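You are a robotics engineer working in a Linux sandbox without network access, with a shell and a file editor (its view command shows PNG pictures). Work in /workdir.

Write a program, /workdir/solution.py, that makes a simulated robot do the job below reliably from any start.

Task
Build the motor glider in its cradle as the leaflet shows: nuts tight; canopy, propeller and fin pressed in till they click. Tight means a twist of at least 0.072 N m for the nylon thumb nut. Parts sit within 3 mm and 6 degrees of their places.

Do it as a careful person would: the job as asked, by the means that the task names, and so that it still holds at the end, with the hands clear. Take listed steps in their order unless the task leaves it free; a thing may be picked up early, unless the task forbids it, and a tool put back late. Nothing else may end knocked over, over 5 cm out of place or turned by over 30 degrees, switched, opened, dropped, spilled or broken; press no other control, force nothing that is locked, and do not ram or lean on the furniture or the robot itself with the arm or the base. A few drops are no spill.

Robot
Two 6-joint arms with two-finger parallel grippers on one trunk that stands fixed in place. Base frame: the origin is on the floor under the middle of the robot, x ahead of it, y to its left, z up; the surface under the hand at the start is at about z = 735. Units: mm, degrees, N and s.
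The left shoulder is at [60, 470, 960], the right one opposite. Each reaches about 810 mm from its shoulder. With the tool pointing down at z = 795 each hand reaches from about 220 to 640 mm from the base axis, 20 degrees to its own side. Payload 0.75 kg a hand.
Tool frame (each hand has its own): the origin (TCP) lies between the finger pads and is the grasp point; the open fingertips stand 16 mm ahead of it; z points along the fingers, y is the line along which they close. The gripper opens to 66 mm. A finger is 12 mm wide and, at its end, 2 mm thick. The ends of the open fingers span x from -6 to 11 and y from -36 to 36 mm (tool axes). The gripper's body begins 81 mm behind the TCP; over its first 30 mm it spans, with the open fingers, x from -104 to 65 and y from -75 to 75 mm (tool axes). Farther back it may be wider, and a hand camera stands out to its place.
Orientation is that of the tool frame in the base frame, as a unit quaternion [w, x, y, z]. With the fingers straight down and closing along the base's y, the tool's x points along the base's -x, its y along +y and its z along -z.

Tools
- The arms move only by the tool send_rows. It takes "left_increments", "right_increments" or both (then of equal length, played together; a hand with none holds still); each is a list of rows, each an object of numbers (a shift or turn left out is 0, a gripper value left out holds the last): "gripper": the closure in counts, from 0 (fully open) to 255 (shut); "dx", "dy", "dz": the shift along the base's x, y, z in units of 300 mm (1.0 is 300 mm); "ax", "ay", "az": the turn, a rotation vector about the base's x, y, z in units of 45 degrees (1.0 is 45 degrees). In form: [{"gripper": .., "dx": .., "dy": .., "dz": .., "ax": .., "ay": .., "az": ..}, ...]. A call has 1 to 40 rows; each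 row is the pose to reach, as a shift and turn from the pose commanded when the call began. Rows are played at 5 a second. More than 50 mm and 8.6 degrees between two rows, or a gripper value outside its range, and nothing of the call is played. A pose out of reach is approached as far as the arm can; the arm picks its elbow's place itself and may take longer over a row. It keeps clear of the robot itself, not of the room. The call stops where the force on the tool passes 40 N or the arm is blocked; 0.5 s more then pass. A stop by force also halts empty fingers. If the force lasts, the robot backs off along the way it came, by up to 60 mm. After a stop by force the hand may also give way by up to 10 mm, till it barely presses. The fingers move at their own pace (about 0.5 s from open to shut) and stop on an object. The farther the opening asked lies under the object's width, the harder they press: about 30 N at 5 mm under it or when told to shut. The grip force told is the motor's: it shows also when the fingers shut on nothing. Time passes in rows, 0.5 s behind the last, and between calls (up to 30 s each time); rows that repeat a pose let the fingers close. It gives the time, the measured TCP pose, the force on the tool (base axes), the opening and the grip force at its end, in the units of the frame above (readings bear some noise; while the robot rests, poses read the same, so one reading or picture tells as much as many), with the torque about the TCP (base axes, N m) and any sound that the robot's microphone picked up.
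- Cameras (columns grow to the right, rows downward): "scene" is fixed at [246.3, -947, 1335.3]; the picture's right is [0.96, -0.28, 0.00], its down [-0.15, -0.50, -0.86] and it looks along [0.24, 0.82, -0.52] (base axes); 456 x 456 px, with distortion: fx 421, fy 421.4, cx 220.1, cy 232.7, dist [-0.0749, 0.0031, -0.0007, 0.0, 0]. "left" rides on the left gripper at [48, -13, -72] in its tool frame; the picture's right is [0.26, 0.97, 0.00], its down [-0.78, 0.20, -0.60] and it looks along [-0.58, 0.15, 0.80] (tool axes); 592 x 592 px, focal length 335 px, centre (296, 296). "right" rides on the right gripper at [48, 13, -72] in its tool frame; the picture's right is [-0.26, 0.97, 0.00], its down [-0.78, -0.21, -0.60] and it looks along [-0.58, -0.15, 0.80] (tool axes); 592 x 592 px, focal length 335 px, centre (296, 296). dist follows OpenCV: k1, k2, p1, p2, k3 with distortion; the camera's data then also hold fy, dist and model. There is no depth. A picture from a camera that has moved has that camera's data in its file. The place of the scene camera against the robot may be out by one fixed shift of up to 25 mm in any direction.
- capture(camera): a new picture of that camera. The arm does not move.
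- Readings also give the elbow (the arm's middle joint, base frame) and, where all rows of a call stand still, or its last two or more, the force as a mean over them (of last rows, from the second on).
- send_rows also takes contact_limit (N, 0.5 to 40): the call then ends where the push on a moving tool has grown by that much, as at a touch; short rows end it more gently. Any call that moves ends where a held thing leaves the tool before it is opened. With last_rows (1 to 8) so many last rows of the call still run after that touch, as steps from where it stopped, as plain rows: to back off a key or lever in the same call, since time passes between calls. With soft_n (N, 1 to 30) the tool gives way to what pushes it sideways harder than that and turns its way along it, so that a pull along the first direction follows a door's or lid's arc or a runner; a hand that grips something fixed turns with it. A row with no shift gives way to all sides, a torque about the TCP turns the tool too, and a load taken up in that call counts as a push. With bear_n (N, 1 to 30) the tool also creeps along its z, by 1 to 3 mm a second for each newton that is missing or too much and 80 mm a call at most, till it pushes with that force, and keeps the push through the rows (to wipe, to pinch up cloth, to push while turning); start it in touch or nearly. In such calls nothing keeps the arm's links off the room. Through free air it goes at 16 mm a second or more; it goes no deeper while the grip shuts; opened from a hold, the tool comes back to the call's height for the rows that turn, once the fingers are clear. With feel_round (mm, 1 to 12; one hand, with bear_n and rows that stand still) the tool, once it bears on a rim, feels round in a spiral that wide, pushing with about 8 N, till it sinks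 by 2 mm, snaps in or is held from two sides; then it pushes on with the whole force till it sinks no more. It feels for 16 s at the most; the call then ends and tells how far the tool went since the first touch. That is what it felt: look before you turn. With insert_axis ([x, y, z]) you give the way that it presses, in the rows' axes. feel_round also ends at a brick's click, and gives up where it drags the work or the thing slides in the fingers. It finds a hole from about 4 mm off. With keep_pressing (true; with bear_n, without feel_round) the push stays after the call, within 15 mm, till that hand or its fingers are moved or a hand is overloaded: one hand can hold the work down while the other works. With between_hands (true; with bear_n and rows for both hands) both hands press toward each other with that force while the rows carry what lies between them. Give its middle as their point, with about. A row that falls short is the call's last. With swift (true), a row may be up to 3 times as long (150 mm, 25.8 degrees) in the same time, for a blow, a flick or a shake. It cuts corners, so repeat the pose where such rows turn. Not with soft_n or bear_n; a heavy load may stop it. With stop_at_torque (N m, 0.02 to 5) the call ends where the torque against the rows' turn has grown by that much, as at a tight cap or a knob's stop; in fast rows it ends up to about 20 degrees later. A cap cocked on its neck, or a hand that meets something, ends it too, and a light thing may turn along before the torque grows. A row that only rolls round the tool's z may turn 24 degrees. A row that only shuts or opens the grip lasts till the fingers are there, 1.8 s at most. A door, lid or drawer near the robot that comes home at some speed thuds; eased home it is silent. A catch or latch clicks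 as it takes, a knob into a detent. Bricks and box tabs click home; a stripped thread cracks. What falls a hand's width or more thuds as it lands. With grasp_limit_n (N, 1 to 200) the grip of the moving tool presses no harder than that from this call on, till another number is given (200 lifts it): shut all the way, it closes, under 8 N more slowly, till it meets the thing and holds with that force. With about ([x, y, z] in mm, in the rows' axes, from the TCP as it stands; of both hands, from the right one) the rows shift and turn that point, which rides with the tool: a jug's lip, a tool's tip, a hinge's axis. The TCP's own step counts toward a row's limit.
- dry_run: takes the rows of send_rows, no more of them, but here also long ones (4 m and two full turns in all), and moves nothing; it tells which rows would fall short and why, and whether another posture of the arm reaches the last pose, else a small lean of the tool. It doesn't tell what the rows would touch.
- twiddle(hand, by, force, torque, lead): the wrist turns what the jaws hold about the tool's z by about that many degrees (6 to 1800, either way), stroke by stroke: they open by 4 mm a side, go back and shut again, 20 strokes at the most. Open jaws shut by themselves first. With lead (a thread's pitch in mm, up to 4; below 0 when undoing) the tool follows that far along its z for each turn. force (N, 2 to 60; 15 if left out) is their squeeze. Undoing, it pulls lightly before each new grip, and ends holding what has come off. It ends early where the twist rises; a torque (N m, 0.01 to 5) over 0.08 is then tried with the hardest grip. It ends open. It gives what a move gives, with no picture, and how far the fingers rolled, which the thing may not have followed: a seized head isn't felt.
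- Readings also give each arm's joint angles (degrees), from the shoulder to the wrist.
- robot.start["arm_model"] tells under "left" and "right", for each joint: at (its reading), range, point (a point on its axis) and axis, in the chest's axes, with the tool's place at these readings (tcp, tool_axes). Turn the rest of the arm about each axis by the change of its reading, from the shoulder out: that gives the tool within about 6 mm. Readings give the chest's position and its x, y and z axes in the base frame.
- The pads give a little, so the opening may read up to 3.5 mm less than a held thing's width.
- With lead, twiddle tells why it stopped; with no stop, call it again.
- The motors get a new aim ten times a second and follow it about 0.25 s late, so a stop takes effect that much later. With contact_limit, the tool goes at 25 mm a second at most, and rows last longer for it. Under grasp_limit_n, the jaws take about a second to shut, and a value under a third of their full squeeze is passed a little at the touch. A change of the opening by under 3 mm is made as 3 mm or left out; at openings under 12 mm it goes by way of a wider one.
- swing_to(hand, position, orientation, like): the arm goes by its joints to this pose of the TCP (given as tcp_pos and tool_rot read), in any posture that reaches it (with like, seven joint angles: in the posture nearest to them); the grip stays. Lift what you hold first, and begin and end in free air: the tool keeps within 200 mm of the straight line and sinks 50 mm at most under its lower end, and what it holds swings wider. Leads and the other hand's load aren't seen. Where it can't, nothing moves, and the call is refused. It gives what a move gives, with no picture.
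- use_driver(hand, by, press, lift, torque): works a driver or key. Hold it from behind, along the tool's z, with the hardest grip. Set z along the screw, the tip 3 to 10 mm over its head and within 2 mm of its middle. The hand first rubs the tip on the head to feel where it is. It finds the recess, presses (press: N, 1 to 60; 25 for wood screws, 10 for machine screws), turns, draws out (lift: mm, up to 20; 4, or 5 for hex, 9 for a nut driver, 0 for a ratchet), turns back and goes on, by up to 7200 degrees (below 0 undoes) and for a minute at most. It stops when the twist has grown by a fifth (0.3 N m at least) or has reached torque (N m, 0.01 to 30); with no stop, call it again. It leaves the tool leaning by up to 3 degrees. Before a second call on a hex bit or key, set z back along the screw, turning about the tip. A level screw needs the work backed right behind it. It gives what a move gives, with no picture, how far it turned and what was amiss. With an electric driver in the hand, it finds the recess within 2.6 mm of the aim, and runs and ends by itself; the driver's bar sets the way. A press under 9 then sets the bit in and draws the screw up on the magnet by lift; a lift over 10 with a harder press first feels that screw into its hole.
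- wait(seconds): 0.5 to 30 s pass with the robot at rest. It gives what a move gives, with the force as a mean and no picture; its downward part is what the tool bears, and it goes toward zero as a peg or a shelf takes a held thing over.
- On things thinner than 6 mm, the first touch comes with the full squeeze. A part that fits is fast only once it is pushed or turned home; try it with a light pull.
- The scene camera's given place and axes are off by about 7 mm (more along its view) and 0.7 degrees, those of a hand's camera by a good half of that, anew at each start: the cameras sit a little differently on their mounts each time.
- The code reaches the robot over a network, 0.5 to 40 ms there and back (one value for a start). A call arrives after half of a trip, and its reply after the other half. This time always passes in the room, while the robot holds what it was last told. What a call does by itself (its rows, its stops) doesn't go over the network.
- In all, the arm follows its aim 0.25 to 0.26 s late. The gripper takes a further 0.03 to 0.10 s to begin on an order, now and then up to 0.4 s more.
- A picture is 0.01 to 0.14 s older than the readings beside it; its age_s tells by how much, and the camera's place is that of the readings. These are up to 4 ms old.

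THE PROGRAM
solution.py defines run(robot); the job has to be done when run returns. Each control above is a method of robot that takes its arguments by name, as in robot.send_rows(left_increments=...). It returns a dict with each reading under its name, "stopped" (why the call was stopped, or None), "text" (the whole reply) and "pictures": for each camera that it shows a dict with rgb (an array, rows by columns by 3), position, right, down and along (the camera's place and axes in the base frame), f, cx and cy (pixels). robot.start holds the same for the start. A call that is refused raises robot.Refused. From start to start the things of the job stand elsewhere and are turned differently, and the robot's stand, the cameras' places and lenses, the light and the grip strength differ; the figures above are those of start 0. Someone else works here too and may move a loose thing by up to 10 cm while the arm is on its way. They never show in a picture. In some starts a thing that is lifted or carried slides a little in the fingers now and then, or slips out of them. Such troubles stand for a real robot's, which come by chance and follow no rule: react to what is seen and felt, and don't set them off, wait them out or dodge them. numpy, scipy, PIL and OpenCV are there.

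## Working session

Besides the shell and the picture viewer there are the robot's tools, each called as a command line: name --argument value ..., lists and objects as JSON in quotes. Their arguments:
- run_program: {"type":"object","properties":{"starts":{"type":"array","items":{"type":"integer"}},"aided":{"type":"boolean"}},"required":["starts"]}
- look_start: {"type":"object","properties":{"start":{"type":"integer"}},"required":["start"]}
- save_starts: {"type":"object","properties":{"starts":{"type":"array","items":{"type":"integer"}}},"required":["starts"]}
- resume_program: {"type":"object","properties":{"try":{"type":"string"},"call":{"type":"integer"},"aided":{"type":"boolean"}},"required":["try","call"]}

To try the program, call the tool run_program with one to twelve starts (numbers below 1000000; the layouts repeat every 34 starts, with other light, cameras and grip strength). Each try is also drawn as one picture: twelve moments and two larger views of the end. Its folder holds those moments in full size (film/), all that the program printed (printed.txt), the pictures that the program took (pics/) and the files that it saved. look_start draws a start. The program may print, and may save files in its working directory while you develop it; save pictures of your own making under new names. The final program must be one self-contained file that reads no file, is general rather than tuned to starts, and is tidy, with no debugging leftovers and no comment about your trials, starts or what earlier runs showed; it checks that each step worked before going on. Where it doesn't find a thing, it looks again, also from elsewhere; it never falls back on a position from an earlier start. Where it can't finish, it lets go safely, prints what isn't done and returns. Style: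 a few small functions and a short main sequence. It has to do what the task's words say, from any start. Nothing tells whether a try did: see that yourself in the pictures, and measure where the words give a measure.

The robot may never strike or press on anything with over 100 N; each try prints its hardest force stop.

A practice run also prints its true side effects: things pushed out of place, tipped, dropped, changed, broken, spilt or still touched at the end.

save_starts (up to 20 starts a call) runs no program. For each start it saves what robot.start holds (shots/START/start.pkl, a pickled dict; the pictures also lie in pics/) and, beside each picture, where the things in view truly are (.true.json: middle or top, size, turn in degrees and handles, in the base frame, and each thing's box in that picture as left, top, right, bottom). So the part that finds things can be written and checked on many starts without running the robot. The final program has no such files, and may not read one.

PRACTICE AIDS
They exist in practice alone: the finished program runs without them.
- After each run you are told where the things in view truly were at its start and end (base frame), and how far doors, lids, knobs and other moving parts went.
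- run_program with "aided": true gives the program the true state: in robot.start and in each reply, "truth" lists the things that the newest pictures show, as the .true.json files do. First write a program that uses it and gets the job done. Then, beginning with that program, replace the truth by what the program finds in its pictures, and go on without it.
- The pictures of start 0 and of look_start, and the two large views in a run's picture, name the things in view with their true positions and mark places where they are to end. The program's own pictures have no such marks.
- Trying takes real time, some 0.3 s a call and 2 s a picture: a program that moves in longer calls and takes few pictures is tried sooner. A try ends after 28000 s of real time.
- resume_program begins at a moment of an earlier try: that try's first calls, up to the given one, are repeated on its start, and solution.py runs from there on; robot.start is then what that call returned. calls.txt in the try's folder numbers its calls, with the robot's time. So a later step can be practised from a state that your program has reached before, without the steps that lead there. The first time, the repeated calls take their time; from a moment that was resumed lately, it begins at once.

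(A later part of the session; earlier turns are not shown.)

run_program --starts '[40,54,57,74,68,91,88,45,37,42,59,43]' --aided true

```text
start 40: the program ran to its end; ended at 150 s after 92 calls; force stops 0; side effects: none; picture: runs/043_start40/film.png
truly, at the start (base frame, mm): slim battery middle [423.0, 212.0, 757.0], turned -67.0 degrees; glider receiver middle [529.0, 69.0, 757.0], turned -49.0 degrees; tail servo middle [407.0, -199.0, 760.0], turned -68.0 degrees; tail servo middle [312.0, -448.0, 760.0], turned 48.0 degrees; glider wing middle [340.0, -70.0, 769.0], turned 0.0 degrees; glider tailplane middle [475.0, -354.0, 759.0], turned -90.0 degrees; glider canopy middle [519.0, 189.0, 759.0], turned 94.0 degrees; nylon thumb nut middle [557.0, 301.0, 753.0], turned -88.0 degrees; nylon thumb nut middle [518.0, -25.0, 753.0], turned -137.0 degrees; glider fin middle [555.0, -458.0, 789.0], turned -90.0 degrees; glider propeller middle [457.0, 311.0, 768.0], turned -180.0 degrees; glider fuselage middle [470.0, -74.0, 815.0], turned -90.0 degrees; blue project board middle [455.0, -70.0, 771.0], turned -90.0 degrees
truly, at the end (base frame, mm): slim battery middle [423.0, 212.0, 757.0], turned -67.0 degrees; tail servo middle [407.0, -199.0, 760.0], turned -68.0 degrees; tail servo middle [312.0, -448.0, 760.0], turned 48.0 degrees; glider wing middle [340.0, -70.0, 769.0], turned 0.0 degrees; glider tailplane middle [472.0, -247.0, 813.0], turned -90.0 degrees; glider canopy middle [519.0, 189.0, 759.0], turned 93.0 degrees; nylon thumb nut middle [557.0, 301.0, 753.0], turned -89.0 degrees; glider fin middle [472.0, -250.0, 842.0], turned -91.0 degrees; glider propeller middle [457.0, 310.0, 768.0], turned -180.0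 degrees; blue project board middle [455.0, -70.0, 771.0], turned -90.0 degrees; glider fuselage middle [471.0, -75.0, 815.0], turned -89.0 degrees; carbon arm middle [199.0, 634.0, 952.0], turned 3.0 degrees; racing drone middle [408.0, 731.0, 963.0], turned -2.0 degrees; drone prop middle [596.0, 659.0, 953.0], turned -7.0 degrees

start 54: the program ran to its end; ended at 111 s after 77 calls; force stops 0; side effects: none; picture: runs/043_start54/film.png
truly, at the start (base frame, mm): slim battery middle [444.0, 194.0, 757.0], turned -66.0 degrees; glider receiver middle [674.0, 330.0, 742.0], turned 93.0 degrees; tail servo middle [423.0, -212.0, 760.0], turned -149.0 degrees; tail servo middle [453.0, -532.0, 748.0], turned 101.0 degrees; glider wing middle [340.0, -70.0, 769.0], turned 0.0 degrees; glider tailplane middle [475.0, -354.0, 759.0], turned -90.0 degrees; glider canopy middle [542.0, 21.0, 759.0], turned 105.0 degrees; nylon thumb nut middle [532.0, 232.0, 753.0], turned -156.0 degrees; nylon thumb nut middle [545.0, -538.0, 742.0], turned 180.0 degrees; glider fin middle [555.0, -458.0, 789.0], turned -90.0 degrees; glider propeller middle [457.0, 311.0, 768.0], turned -180.0 degrees; glider fuselage middle [470.0, -74.0, 815.0], turned -90.0 degrees; blue project board middle [455.0, -70.0, 771.0], turned -90.0 degrees
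truly, at the end (base frame, mm): slim battery middle [444.0, 194.0, 757.0], turned -66.0 degrees; glider receiver middle [674.0, 330.0, 742.0], turned 93.0 degrees; tail servo middle [423.0, -212.0, 760.0], turned -149.0 degrees; tail servo middle [453.0, -532.0, 748.0], turned 101.0 degrees; glider wing middle [340.0, -70.0, 769.0], turned 0.0 degrees; glider tailplane middle [473.0, -244.0, 813.0], turned -89.0 degrees; glider canopy middle [542.0, 21.0, 759.0], turned 105.0 degrees; nylon thumb nut middle [532.0, 232.0, 753.0], turned -156.0 degrees; nylon thumb nut middle [545.0, -538.0, 742.0], turned 180.0 degrees; glider fin middle [472.0, -248.0, 842.0], turned -90.0 degrees; glider propeller middle [457.0, 311.0, 768.0], turned -180.0 degrees; blue project board middle [455.0, -70.0, 771.0], turned -90.0 degrees; glider fuselage middle [471.0, -72.0, 815.0], turned -89.0 degrees; carbon arm middle [199.0, 634.0, 952.0], turned 3.0 degrees

start 57: the program ran to its end; ended at 111 s after 76 calls; force stops 0; side effects: none; picture: runs/043_start57/film.png
truly, at the start (base frame, mm): slim battery middle [466.0, 218.0, 757.0], turned -42.0 degrees; glider receiver middle [564.0, 186.0, 757.0], turned 136.0 degrees; tail servo middle [262.0, -227.0, 760.0], turned -71.0 degrees; tail servo middle [355.0, -347.0, 760.0], turned 51.0 degrees; glider wing middle [340.0, -70.0, 769.0], turned 0.0 degrees; glider tailplane middle [475.0, -354.0, 759.0], turned -90.0 degrees; glider canopy middle [543.0, 33.0, 759.0], turned 106.0 degrees; nylon thumb nut middle [525.0, 142.0, 753.0], turned 167.0 degrees; nylon thumb nut middle [537.0, -204.0, 753.0], turned -2.0 degrees; glider fin middle [555.0, -458.0, 789.0], turned -90.0 degrees; glider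 propeller middle [457.0, 311.0, 768.0], turned -180.0 degrees; glider fuselage middle [470.0, -74.0, 815.0], turned -90.0 degrees; blue project board middle [455.0, -70.0, 771.0], turned -90.0 degrees
truly, at the end (base frame, mm): slim battery middle [466.0, 218.0, 757.0], turned -42.0 degrees; glider receiver middle [564.0, 186.0, 757.0], turned 136.0 degrees; tail servo middle [262.0, -227.0, 760.0], turned -71.0 degrees; tail servo middle [355.0, -347.0, 760.0], turned 51.0 degrees; glider wing middle [340.0, -70.0, 769.0], turned 0.0 degrees; glider tailplane middle [472.0, -247.0, 813.0], turned -89.0 degrees; glider canopy middle [543.0, 33.0, 759.0], turned 105.0 degrees; nylon thumb nut middle [537.0, -204.0, 753.0], turned -2.0 degrees; glider fin middle [472.0, -250.0, 842.0], turned -90.0 degrees; glider propeller middle [457.0, 311.0, 768.0], turned -180.0 degrees; blue project board middle [455.0, -70.0, 771.0], turned -90.0 degrees; glider fuselage middle [471.0, -74.0, 815.0], turned -89.0 degrees; carbon arm middle [199.0, 634.0, 952.0], turned 3.0 degrees; racing drone middle [408.0, 731.0, 963.0], turned -2.0 degrees

start 74: the program ran to its end; ended at 116 s after 77 calls; force stops 0; side effects: none; picture: runs/043_start74/film.png
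truly, at the start (base frame, mm): slim battery middle [423.0, 212.0, 757.0], turned -67.0 degrees; glider receiver middle [529.0, 69.0, 757.0], turned -49.0 degrees; tail servo middle [407.0, -199.0, 760.0], turned -68.0 degrees; tail servo middle [312.0, -448.0, 760.0], turned 48.0 degrees; glider wing middle [340.0, -70.0, 769.0], turned 0.0 degrees; glider tailplane middle [475.0, -354.0, 759.0], turned -90.0 degrees; glider canopy middle [519.0, 189.0, 759.0], turned 94.0 degrees; nylon thumb nut middle [557.0, 301.0, 753.0], turned -88.0 degrees; glider fin middle [555.0, -458.0, 789.0], turned -90.0 degrees; glider propeller middle [457.0, 311.0, 768.0], turned -180.0 degrees; glider fuselage middle [470.0, -74.0, 815.0], turned -90.0 degrees; blue project board middle [455.0, -70.0, 771.0], turned -90.0 degrees
truly, at the end (base frame, mm): slim battery middle [423.0, 212.0, 757.0], turned -67.0 degrees; glider receiver middle [529.0, 69.0, 757.0], turned -49.0 degrees; tail servo middle [407.0, -199.0, 760.0], turned -68.0 degrees; tail servo middle [312.0, -448.0, 760.0], turned 48.0 degrees; glider wing middle [340.0, -70.0, 769.0], turned 0.0 degrees; glider tailplane middle [473.0, -246.0, 813.0], turned -89.0 degrees; glider canopy middle [519.0, 189.0, 759.0], turned 93.0 degrees; nylon thumb nut middle [557.0, 301.0, 753.0], turned -89.0 degrees; glider fin middle [472.0, -249.0, 842.0], turned -89.0 degrees; glider propeller middle [457.0, 311.0, 768.0], turned -180.0 degrees; blue project board middle [455.0, -70.0, 771.0], turned -90.0 degrees; glider fuselage middle [471.0, -74.0, 815.0], turned -89.0 degrees

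start 68: the program ran to its end; ended at 225 s after 126 calls; force stops 0; side effects: gl canopy is still touched; picture: runs/043_start68/film.png
truly, at the start (base frame, mm): slim battery middle [461.0, 189.0, 757.0], turned 68.0 degrees; glider receiver middle [589.0, 348.0, 757.0], turned 80.0 degrees; tail servo middle [394.0, -507.0, 760.0], turned 123.0 degrees; tail servo middle [346.0, -396.0, 760.0], turned 98.0 degrees; glider wing middle [340.0, -70.0, 769.0], turned 0.0 degrees; glider tailplane middle [475.0, -354.0, 759.0], turned -90.0 degrees; glider canopy middle [532.0, -7.0, 759.0], turned -123.0 degrees; nylon thumb nut middle [557.0, -115.0, 753.0], turned -164.0 degrees; glider fin middle [555.0, -458.0, 789.0], turned -90.0 degrees; glider propeller middle [457.0, 311.0, 768.0], turned -180.0 degrees; glider fuselage middle [470.0, -74.0, 815.0], turned -90.0 degrees; blue project board middle [455.0, -70.0, 771.0], turned -90.0 degrees
truly, at the end (base frame, mm): slim battery middle [395.0, 196.0, 757.0], turned 67.0 degrees; glider receiver middle [523.0, 355.0, 757.0], turned 80.0 degrees; tail servo middle [335.0, -501.0, 760.0], turned 124.0 degrees; tail servo middle [285.0, -390.0, 760.0], turned 99.0 degrees; glider wing middle [273.0, -64.0, 769.0], turned 0.0 degrees; glider tailplane middle [412.0, -347.0, 759.0], turned -90.0 degrees; glider canopy middle [394.0, 71.0, 835.0], turned -89.0 degrees; glider fin middle [481.0, -449.0, 789.0], turned -90.0 degrees; glider propeller middle [382.0, 314.0, 768.0], turned -180.0 degrees; glider fuselage middle [398.0, -58.0, 815.0], turned -89.0 degrees; blue project board middle [383.0, -64.0, 771.0], turned -90.0 degrees
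TROUBLE the canopy does not go in

start 91: the program ran to its end; ended at 184 s after 107 calls; force stops 0; side effects: none; picture: runs/043_start91/film.png
truly, at the start (base frame, mm): slim battery middle [466.0, 218.0, 757.0], turned -42.0 degrees; glider receiver middle [564.0, 186.0, 757.0], turned 136.0 degrees; tail servo middle [262.0, -227.0, 760.0], turned -71.0 degrees; tail servo middle [355.0, -347.0, 760.0], turned 51.0 degrees; glider wing middle [340.0, -70.0, 769.0], turned 0.0 degrees; glider tailplane middle [475.0, -354.0, 759.0], turned -90.0 degrees; glider canopy middle [543.0, 33.0, 759.0], turned 106.0 degrees; nylon thumb nut middle [525.0, 142.0, 753.0], turned 167.0 degrees; nylon thumb nut middle [537.0, -204.0, 753.0], turned -2.0 degrees; glider fin middle [555.0, -458.0, 789.0], turned -90.0 degrees; glider propeller middle [457.0, 311.0, 768.0], turned -180.0 degrees; glider fuselage middle [470.0, -74.0, 815.0], turned -90.0 degrees; blue project board middle [455.0, -70.0, 771.0], turned -90.0 degrees
truly, at the end (base frame, mm): slim battery middle [425.0, 221.0, 757.0], turned -42.0 degrees; glider receiver middle [523.0, 189.0, 757.0], turned 136.0 degrees; tail servo middle [224.0, -225.0, 760.0], turned -71.0 degrees; tail servo middle [318.0, -345.0, 760.0], turned 52.0 degrees; glider wing middle [299.0, -68.0, 769.0], turned 0.0 degrees; glider tailplane middle [438.0, -351.0, 759.0], turned -89.0 degrees; glider canopy middle [426.0, 55.0, 823.0], turned -90.0 degrees; nylon thumb nut middle [483.0, 145.0, 753.0], turned 168.0 degrees; nylon thumb nut middle [498.0, -200.0, 753.0], turned -1.0 degrees; glider fin middle [509.0, -454.0, 789.0], turned -90.0 degrees; glider propeller middle [426.0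, 143.0, 803.0], turned -180.0 degrees; glider fuselage middle [426.0, -72.0, 815.0], turned -90.0 degrees; blue project board middle [411.0, -67.0, 771.0], turned -90.0 degrees
TROUBLE the propeller is not in its seat

start 88: the program ran to its end; ended at 249 s after 139 calls; force stops 0; side effects: none; picture: runs/043_start88/film.png
truly, at the start (base frame, mm): slim battery middle [444.0, 194.0, 757.0], turned -66.0 degrees; glider receiver middle [674.0, 330.0, 742.0], turned 93.0 degrees; tail servo middle [423.0, -212.0, 760.0], turned -149.0 degrees; tail servo middle [453.0, -532.0, 748.0], turned 101.0 degrees; glider wing middle [340.0, -70.0, 769.0], turned 0.0 degrees; glider tailplane middle [475.0, -354.0, 759.0], turned -90.0 degrees; glider canopy middle [542.0, 21.0, 759.0], turned 105.0 degrees; nylon thumb nut middle [532.0, 232.0, 753.0], turned -156.0 degrees; nylon thumb nut middle [545.0, -538.0, 742.0], turned 180.0 degrees; glider fin middle [555.0, -458.0, 789.0], turned -90.0 degrees; glider propeller middle [457.0, 311.0, 768.0], turned -180.0 degrees; glider fuselage middle [470.0, -74.0, 815.0], turned -90.0 degrees; blue project board middle [455.0, -70.0, 771.0], turned -90.0 degrees
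truly, at the end (base frame, mm): slim battery middle [403.0, 198.0, 757.0], turned -66.0 degrees; glider receiver middle [674.0, 330.0, 742.0], turned 93.0 degrees; tail servo middle [385.0, -208.0, 760.0], turned -148.0 degrees; tail servo middle [453.0, -532.0, 748.0], turned 101.0 degrees; glider wing middle [299.0, -67.0, 769.0], turned 0.0 degrees; glider tailplane middle [438.0, -351.0, 759.0], turned -89.0 degrees; glider canopy middle [426.0, 56.0, 823.0], turned -90.0 degrees; nylon thumb nut middle [545.0, -538.0, 742.0], turned 180.0 degrees; glider fin middle [515.0, -453.0, 789.0], turned -90.0 degrees; glider propeller middle [425.0, 144.0, 803.0], turned -179.0 degrees; glider fuselage middle [427.0, -71.0, 815.0], turned -89.0 degrees; blue project board middle [412.0, -67.0, 771.0], turned -90.0 degrees
TROUBLE the propeller is not in its seat

start 45: the program ran to its end; ended at 376 s after 187 calls; force stops 0; side effects: none; picture: runs/043_start45/film.png
truly, at the start (base frame, mm): slim battery middle [466.0, 348.0, 757.0], turned 122.0 degrees; glider receiver middle [643.0, 236.0, 757.0], turned 51.0 degrees; tail servo middle [459.0, -469.0, 760.0], turned -128.0 degrees; tail servo middle [438.0, -335.0, 760.0], turned -105.0 degrees; glider wing middle [440.0, -20.0, 769.0], turned 0.0 degrees; glider tailplane middle [575.0, -304.0, 759.0], turned -90.0 degrees; glider canopy middle [749.0, 373.0, 759.0], turned -164.0 degrees; nylon thumb nut middle [725.0, -430.0, 753.0], turned 57.0 degrees; glider fin middle [655.0, -408.0, 789.0], turned -90.0 degrees; glider propeller middle [557.0, 361.0, 768.0], turned -180.0 degrees; carbon arm middle [299.0, 684.0, 952.0], turned 3.0 degrees; racing drone middle [508.0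, 781.0, 963.0], turned -2.0 degrees; drone prop middle [696.0, 709.0, 953.0], turned -7.0 degrees
truly, at the end (base frame, mm): slim battery middle [312.0, 346.0, 757.0], turned 125.0 degrees; glider receiver middle [494.0, 240.0, 757.0], turned 53.0 degrees; tail servo middle [457.0, -500.0, 746.0], turned 149.0 degrees; tail servo middle [311.0, -338.0, 760.0], turned -102.0 degrees; glider wing middle [298.0, -20.0, 769.0], turned 13.0 degrees; glider tailplane middle [446.0, -302.0, 759.0], turned -88.0 degrees; glider canopy middle [424.0, 104.0, 823.0], turned -87.0 degrees; nylon thumb nut middle [505.0, 290.0, 753.0], turned 56.0 degrees; nylon thumb nut middle [601.0, -422.0, 753.0], turned 59.0 degrees; glider fin middle [524.0, -403.0, 789.0], turned -88.0 degrees; glider propeller middle [421.0, 192.0, 803.0], turned -178.0 degrees; glider fuselage middle [429.0, -23.0, 815.0], turned -88.0 degrees; blue project board middle [413.0, -19.0, 771.0], turned -88.0 degrees; carbon arm middle [299.0, 684.0, 952.0], turned 3.0 degrees

start 37: the program ran to its end; ended at 80 s after 41 calls; force stops 0; side effects: none; picture: runs/043_start37/film.png
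truly, at the start (base frame, mm): slim battery middle [534.0, 296.0, 757.0], turned -26.0 degrees; glider receiver middle [701.0, 365.0, 757.0], turned 109.0 degrees; tail servo middle [535.0, -372.0, 760.0], turned -40.0 degrees; tail servo middle [522.0, -201.0, 760.0], turned 33.0 degrees; glider wing middle [440.0, -20.0, 769.0], turned 0.0 degrees; glider tailplane middle [575.0, -304.0, 759.0], turned -90.0 degrees; glider canopy middle [594.0, 207.0, 759.0], turned -170.0 degrees; nylon thumb nut middle [636.0, 384.0, 753.0], turned 153.0 degrees; nylon thumb nut middle [639.0, -74.0, 753.0], turned -139.0 degrees; glider fin middle [655.0, -408.0, 789.0], turned -90.0 degrees; glider propeller middle [557.0, 361.0, 768.0], turned -180.0 degrees; glider fuselage middle [570.0, -24.0, 815.0], turned -90.0 degrees; blue project board middle [555.0, -20.0, 771.0], turned -90.0 degrees
truly, at the end (base frame, mm): slim battery middle [387.0, 295.0, 757.0], turned -24.0 degrees; glider receiver middle [552.0, 370.0, 757.0], turned 111.0 degrees; tail servo middle [393.0, -201.0, 760.0], turned 35.0 degrees; glider wing middle [302.0, -26.0, 786.0], turned 2.0 degrees; glider tailplane middle [449.0, -303.0, 759.0], turned -88.0 degrees; glider canopy middle [450.0, 208.0, 759.0], turned -168.0 degrees; nylon thumb nut middle [487.0, 387.0, 753.0], turned 155.0 degrees; nylon thumb nut middle [505.0, -71.0, 753.0], turned -137.0 degrees; glider fin middle [531.0, -404.0, 789.0], turned -88.0 degrees; glider propeller middle [406.0, 360.0, 768.0], turned -178.0 degrees; blue project board middle [417.0, -20.0, 771.0], turned -88.0 degrees; glider fuselage middle [433.0, -24.0, 815.0], turned -87.0 degrees; racing drone middle [508.0, 781.0, 963.0], turned -2.0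 degrees
TROUBLE stopped in row 4 (right hand): the held thing left the tool; the commanded pose is now the measured one

start 42: the program ran to its end; ended at 88 s after 43 calls; force stops 0; side effects: none; picture: runs/043_start42/film.png
truly, at the start (base frame, mm): slim battery middle [451.0, 350.0, 757.0], turned 102.0 degrees; glider receiver middle [698.0, 555.0, 742.0], turned -173.0 degrees; tail servo middle [400.0, -295.0, 760.0], turned 62.0 degrees; tail servo middle [454.0, -257.0, 760.0], turned -4.0 degrees; glider wing middle [440.0, 80.0, 769.0], turned 0.0 degrees; glider tailplane middle [575.0, -204.0, 759.0], turned -90.0 degrees; glider canopy middle [613.0, 357.0, 759.0], turned 25.0 degrees; nylon thumb nut middle [712.0, 438.0, 753.0], turned 104.0 degrees; nylon thumb nut middle [626.0, -274.0, 753.0], turned 19.0 degrees; glider fin middle [655.0, -308.0, 789.0], turned -90.0 degrees; glider propeller middle [557.0, 461.0, 768.0], turned -180.0 degrees; glider fuselage middle [570.0, 76.0, 815.0], turned -90.0 degrees; blue project board middle [555.0, 80.0, 771.0], turned -90.0 degrees
truly, at the end (base frame, mm): tail servo middle [252.0, -293.0, 760.0], turned 60.0 degrees; tail servo middle [308.0, -257.0, 760.0], turned -6.0 degrees; glider wing middle [301.0, 83.0, 796.0], turned -2.0 degrees; glider tailplane middle [430.0, -208.0, 759.0], turned -92.0 degrees; glider canopy middle [487.0, 351.0, 759.0], turned 24.0 degrees; nylon thumb nut middle [479.0, -280.0, 753.0], turned 17.0 degrees; glider fin middle [501.0, -314.0, 789.0], turned -92.0 degrees; glider propeller middle [434.0, 457.0, 768.0], turned 178.0 degrees; blue project board middle [419.0, 77.0, 771.0], turned -92.0 degrees; glider fuselage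 middle [434.0, 75.0, 815.0], turned -92.0 degrees
TROUBLE stopped in row 6 (left hand): the held thing left the tool; the commanded pose is now the measured one

start 59: the program ran to its end; ended at 92 s after 45 calls; force stops 0; side effects: none; picture: runs/043_start59/film.png
truly, at the start (base frame, mm): slim battery middle [544.0, 502.0, 743.0], turned -172.0 degrees; glider receiver middle [615.0, 274.0, 757.0], turned -17.0 degrees; tail servo middle [531.0, -351.0, 760.0], turned 90.0 degrees; tail servo middle [515.0, -139.0, 760.0], turned 35.0 degrees; glider wing middle [440.0, 30.0, 769.0], turned 0.0 degrees; glider tailplane middle [575.0, -254.0, 759.0], turned -90.0 degrees; glider canopy middle [721.0, 460.0, 759.0], turned 71.0 degrees; nylon thumb nut middle [590.0, 313.0, 753.0], turned 108.0 degrees; nylon thumb nut middle [615.0, -189.0, 753.0], turned -13.0 degrees; glider fin middle [655.0, -358.0, 789.0], turned -90.0 degrees; glider propeller middle [557.0, 411.0, 768.0], turned -180.0 degrees; glider fuselage middle [570.0, 26.0, 815.0], turned -90.0 degrees; blue project board middle [555.0, 30.0, 771.0], turned -90.0 degrees
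truly, at the end (base frame, mm): slim battery middle [544.0, 502.0, 743.0], turned -172.0 degrees; tail servo middle [381.0, -353.0, 760.0], turned 87.0 degrees; tail servo middle [373.0, -141.0, 760.0], turned 33.0 degrees; glider wing middle [303.0, 27.0, 794.0], turned -2.0 degrees; glider tailplane middle [428.0, -258.0, 759.0], turned -92.0 degrees; glider canopy middle [604.0, 449.0, 759.0], turned 69.0 degrees; nylon thumb nut middle [471.0, -195.0, 753.0], turned -15.0 degrees; glider fin middle [497.0, -364.0, 789.0], turned -92.0 degrees; blue project board middle [418.0, 27.0, 771.0], turned -92.0 degrees; glider fuselage middle [433.0, 27.0, 815.0], turned -92.0 degrees
TROUBLE stopped in row 5 (left hand): the held thing left the tool; the commanded pose is now the measured one

start 43: the program ran to its end; ended at 85 s after 43 calls; force stops 0; side effects: none; picture: runs/043_start43/film.png
truly, at the start (base frame, mm): slim battery middle [597.0, 455.0, 743.0], turned -17.0 degrees; glider receiver middle [696.0, 355.0, 757.0], turned -113.0 degrees; tail servo middle [462.0, -399.0, 760.0], turned 143.0 degrees; tail servo middle [490.0, -442.0, 760.0], turned -14.0 degrees; glider wing middle [440.0, -20.0, 769.0], turned 0.0 degrees; glider tailplane middle [575.0, -304.0, 759.0], turned -90.0 degrees; glider canopy middle [593.0, 262.0, 759.0], turned -83.0 degrees; nylon thumb nut middle [664.0, 77.0, 753.0], turned -147.0 degrees; nylon thumb nut middle [631.0, -64.0, 753.0], turned -79.0 degrees; glider fin middle [655.0, -408.0, 789.0], turned -90.0 degrees; glider propeller middle [557.0, 361.0, 768.0], turned -180.0 degrees; glider fuselage middle [570.0, -24.0, 815.0], turned -90.0 degrees; blue project board middle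 [555.0, -20.0, 771.0], turned -90.0 degrees
truly, at the end (base frame, mm): slim battery middle [597.0, 456.0, 743.0], turned -14.0 degrees; glider receiver middle [556.0, 362.0, 757.0], turned -111.0 degrees; tail servo middle [356.0, -401.0, 760.0], turned 145.0 degrees; tail servo middle [385.0, -442.0, 760.0], turned -11.0 degrees; glider wing middle [314.0, -25.0, 795.0], turned 3.0 degrees; glider tailplane middle [462.0, -301.0, 759.0], turned -87.0 degrees; glider canopy middle [456.0, 265.0, 759.0], turned -80.0 degrees; nylon thumb nut middle [535.0, 83.0, 753.0], turned -145.0 degrees; nylon thumb nut middle [508.0, -59.0, 753.0], turned -77.0 degrees; glider fin middle [540.0, -401.0, 789.0], turned -88.0 degrees; glider propeller middle [414.0, 362.0, 768.0], turned -178.0 degrees; glider fuselage middle [447.0, -22.0, 816.0], turned -87.0 degrees; blue project board middle [428.0, -18.0, 771.0], turned -88.0 degrees; carbon arm middle [299.0, 684.0, 952.0], turned 3.0 degrees; racing drone middle [508.0, 781.0, 963.0], turned -2.0 degrees; drone prop middle [163.0, 718.0, 953.0], turned 8.0 degrees
TROUBLE stopped in row 6 (right hand): the held thing left the tool; the commanded pose is now the measured one
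```

```bash
cd /workdir; ls; wc -l src/*
```

```text
dev
pics
runs
shots
solution.py
src
src_bak1
src_bak2
src_bak3
src_bak4
start0
  205 src/a_geom.py
  105 src/b_model.py
  199 src/c_view.py
  255 src/d_arm.py
   77 src/e_kit.py
  173 src/f_plan.py
  134 src/g_find.py
  323 src/h_job.py
   60 src/i_main.py
 1531 total
```

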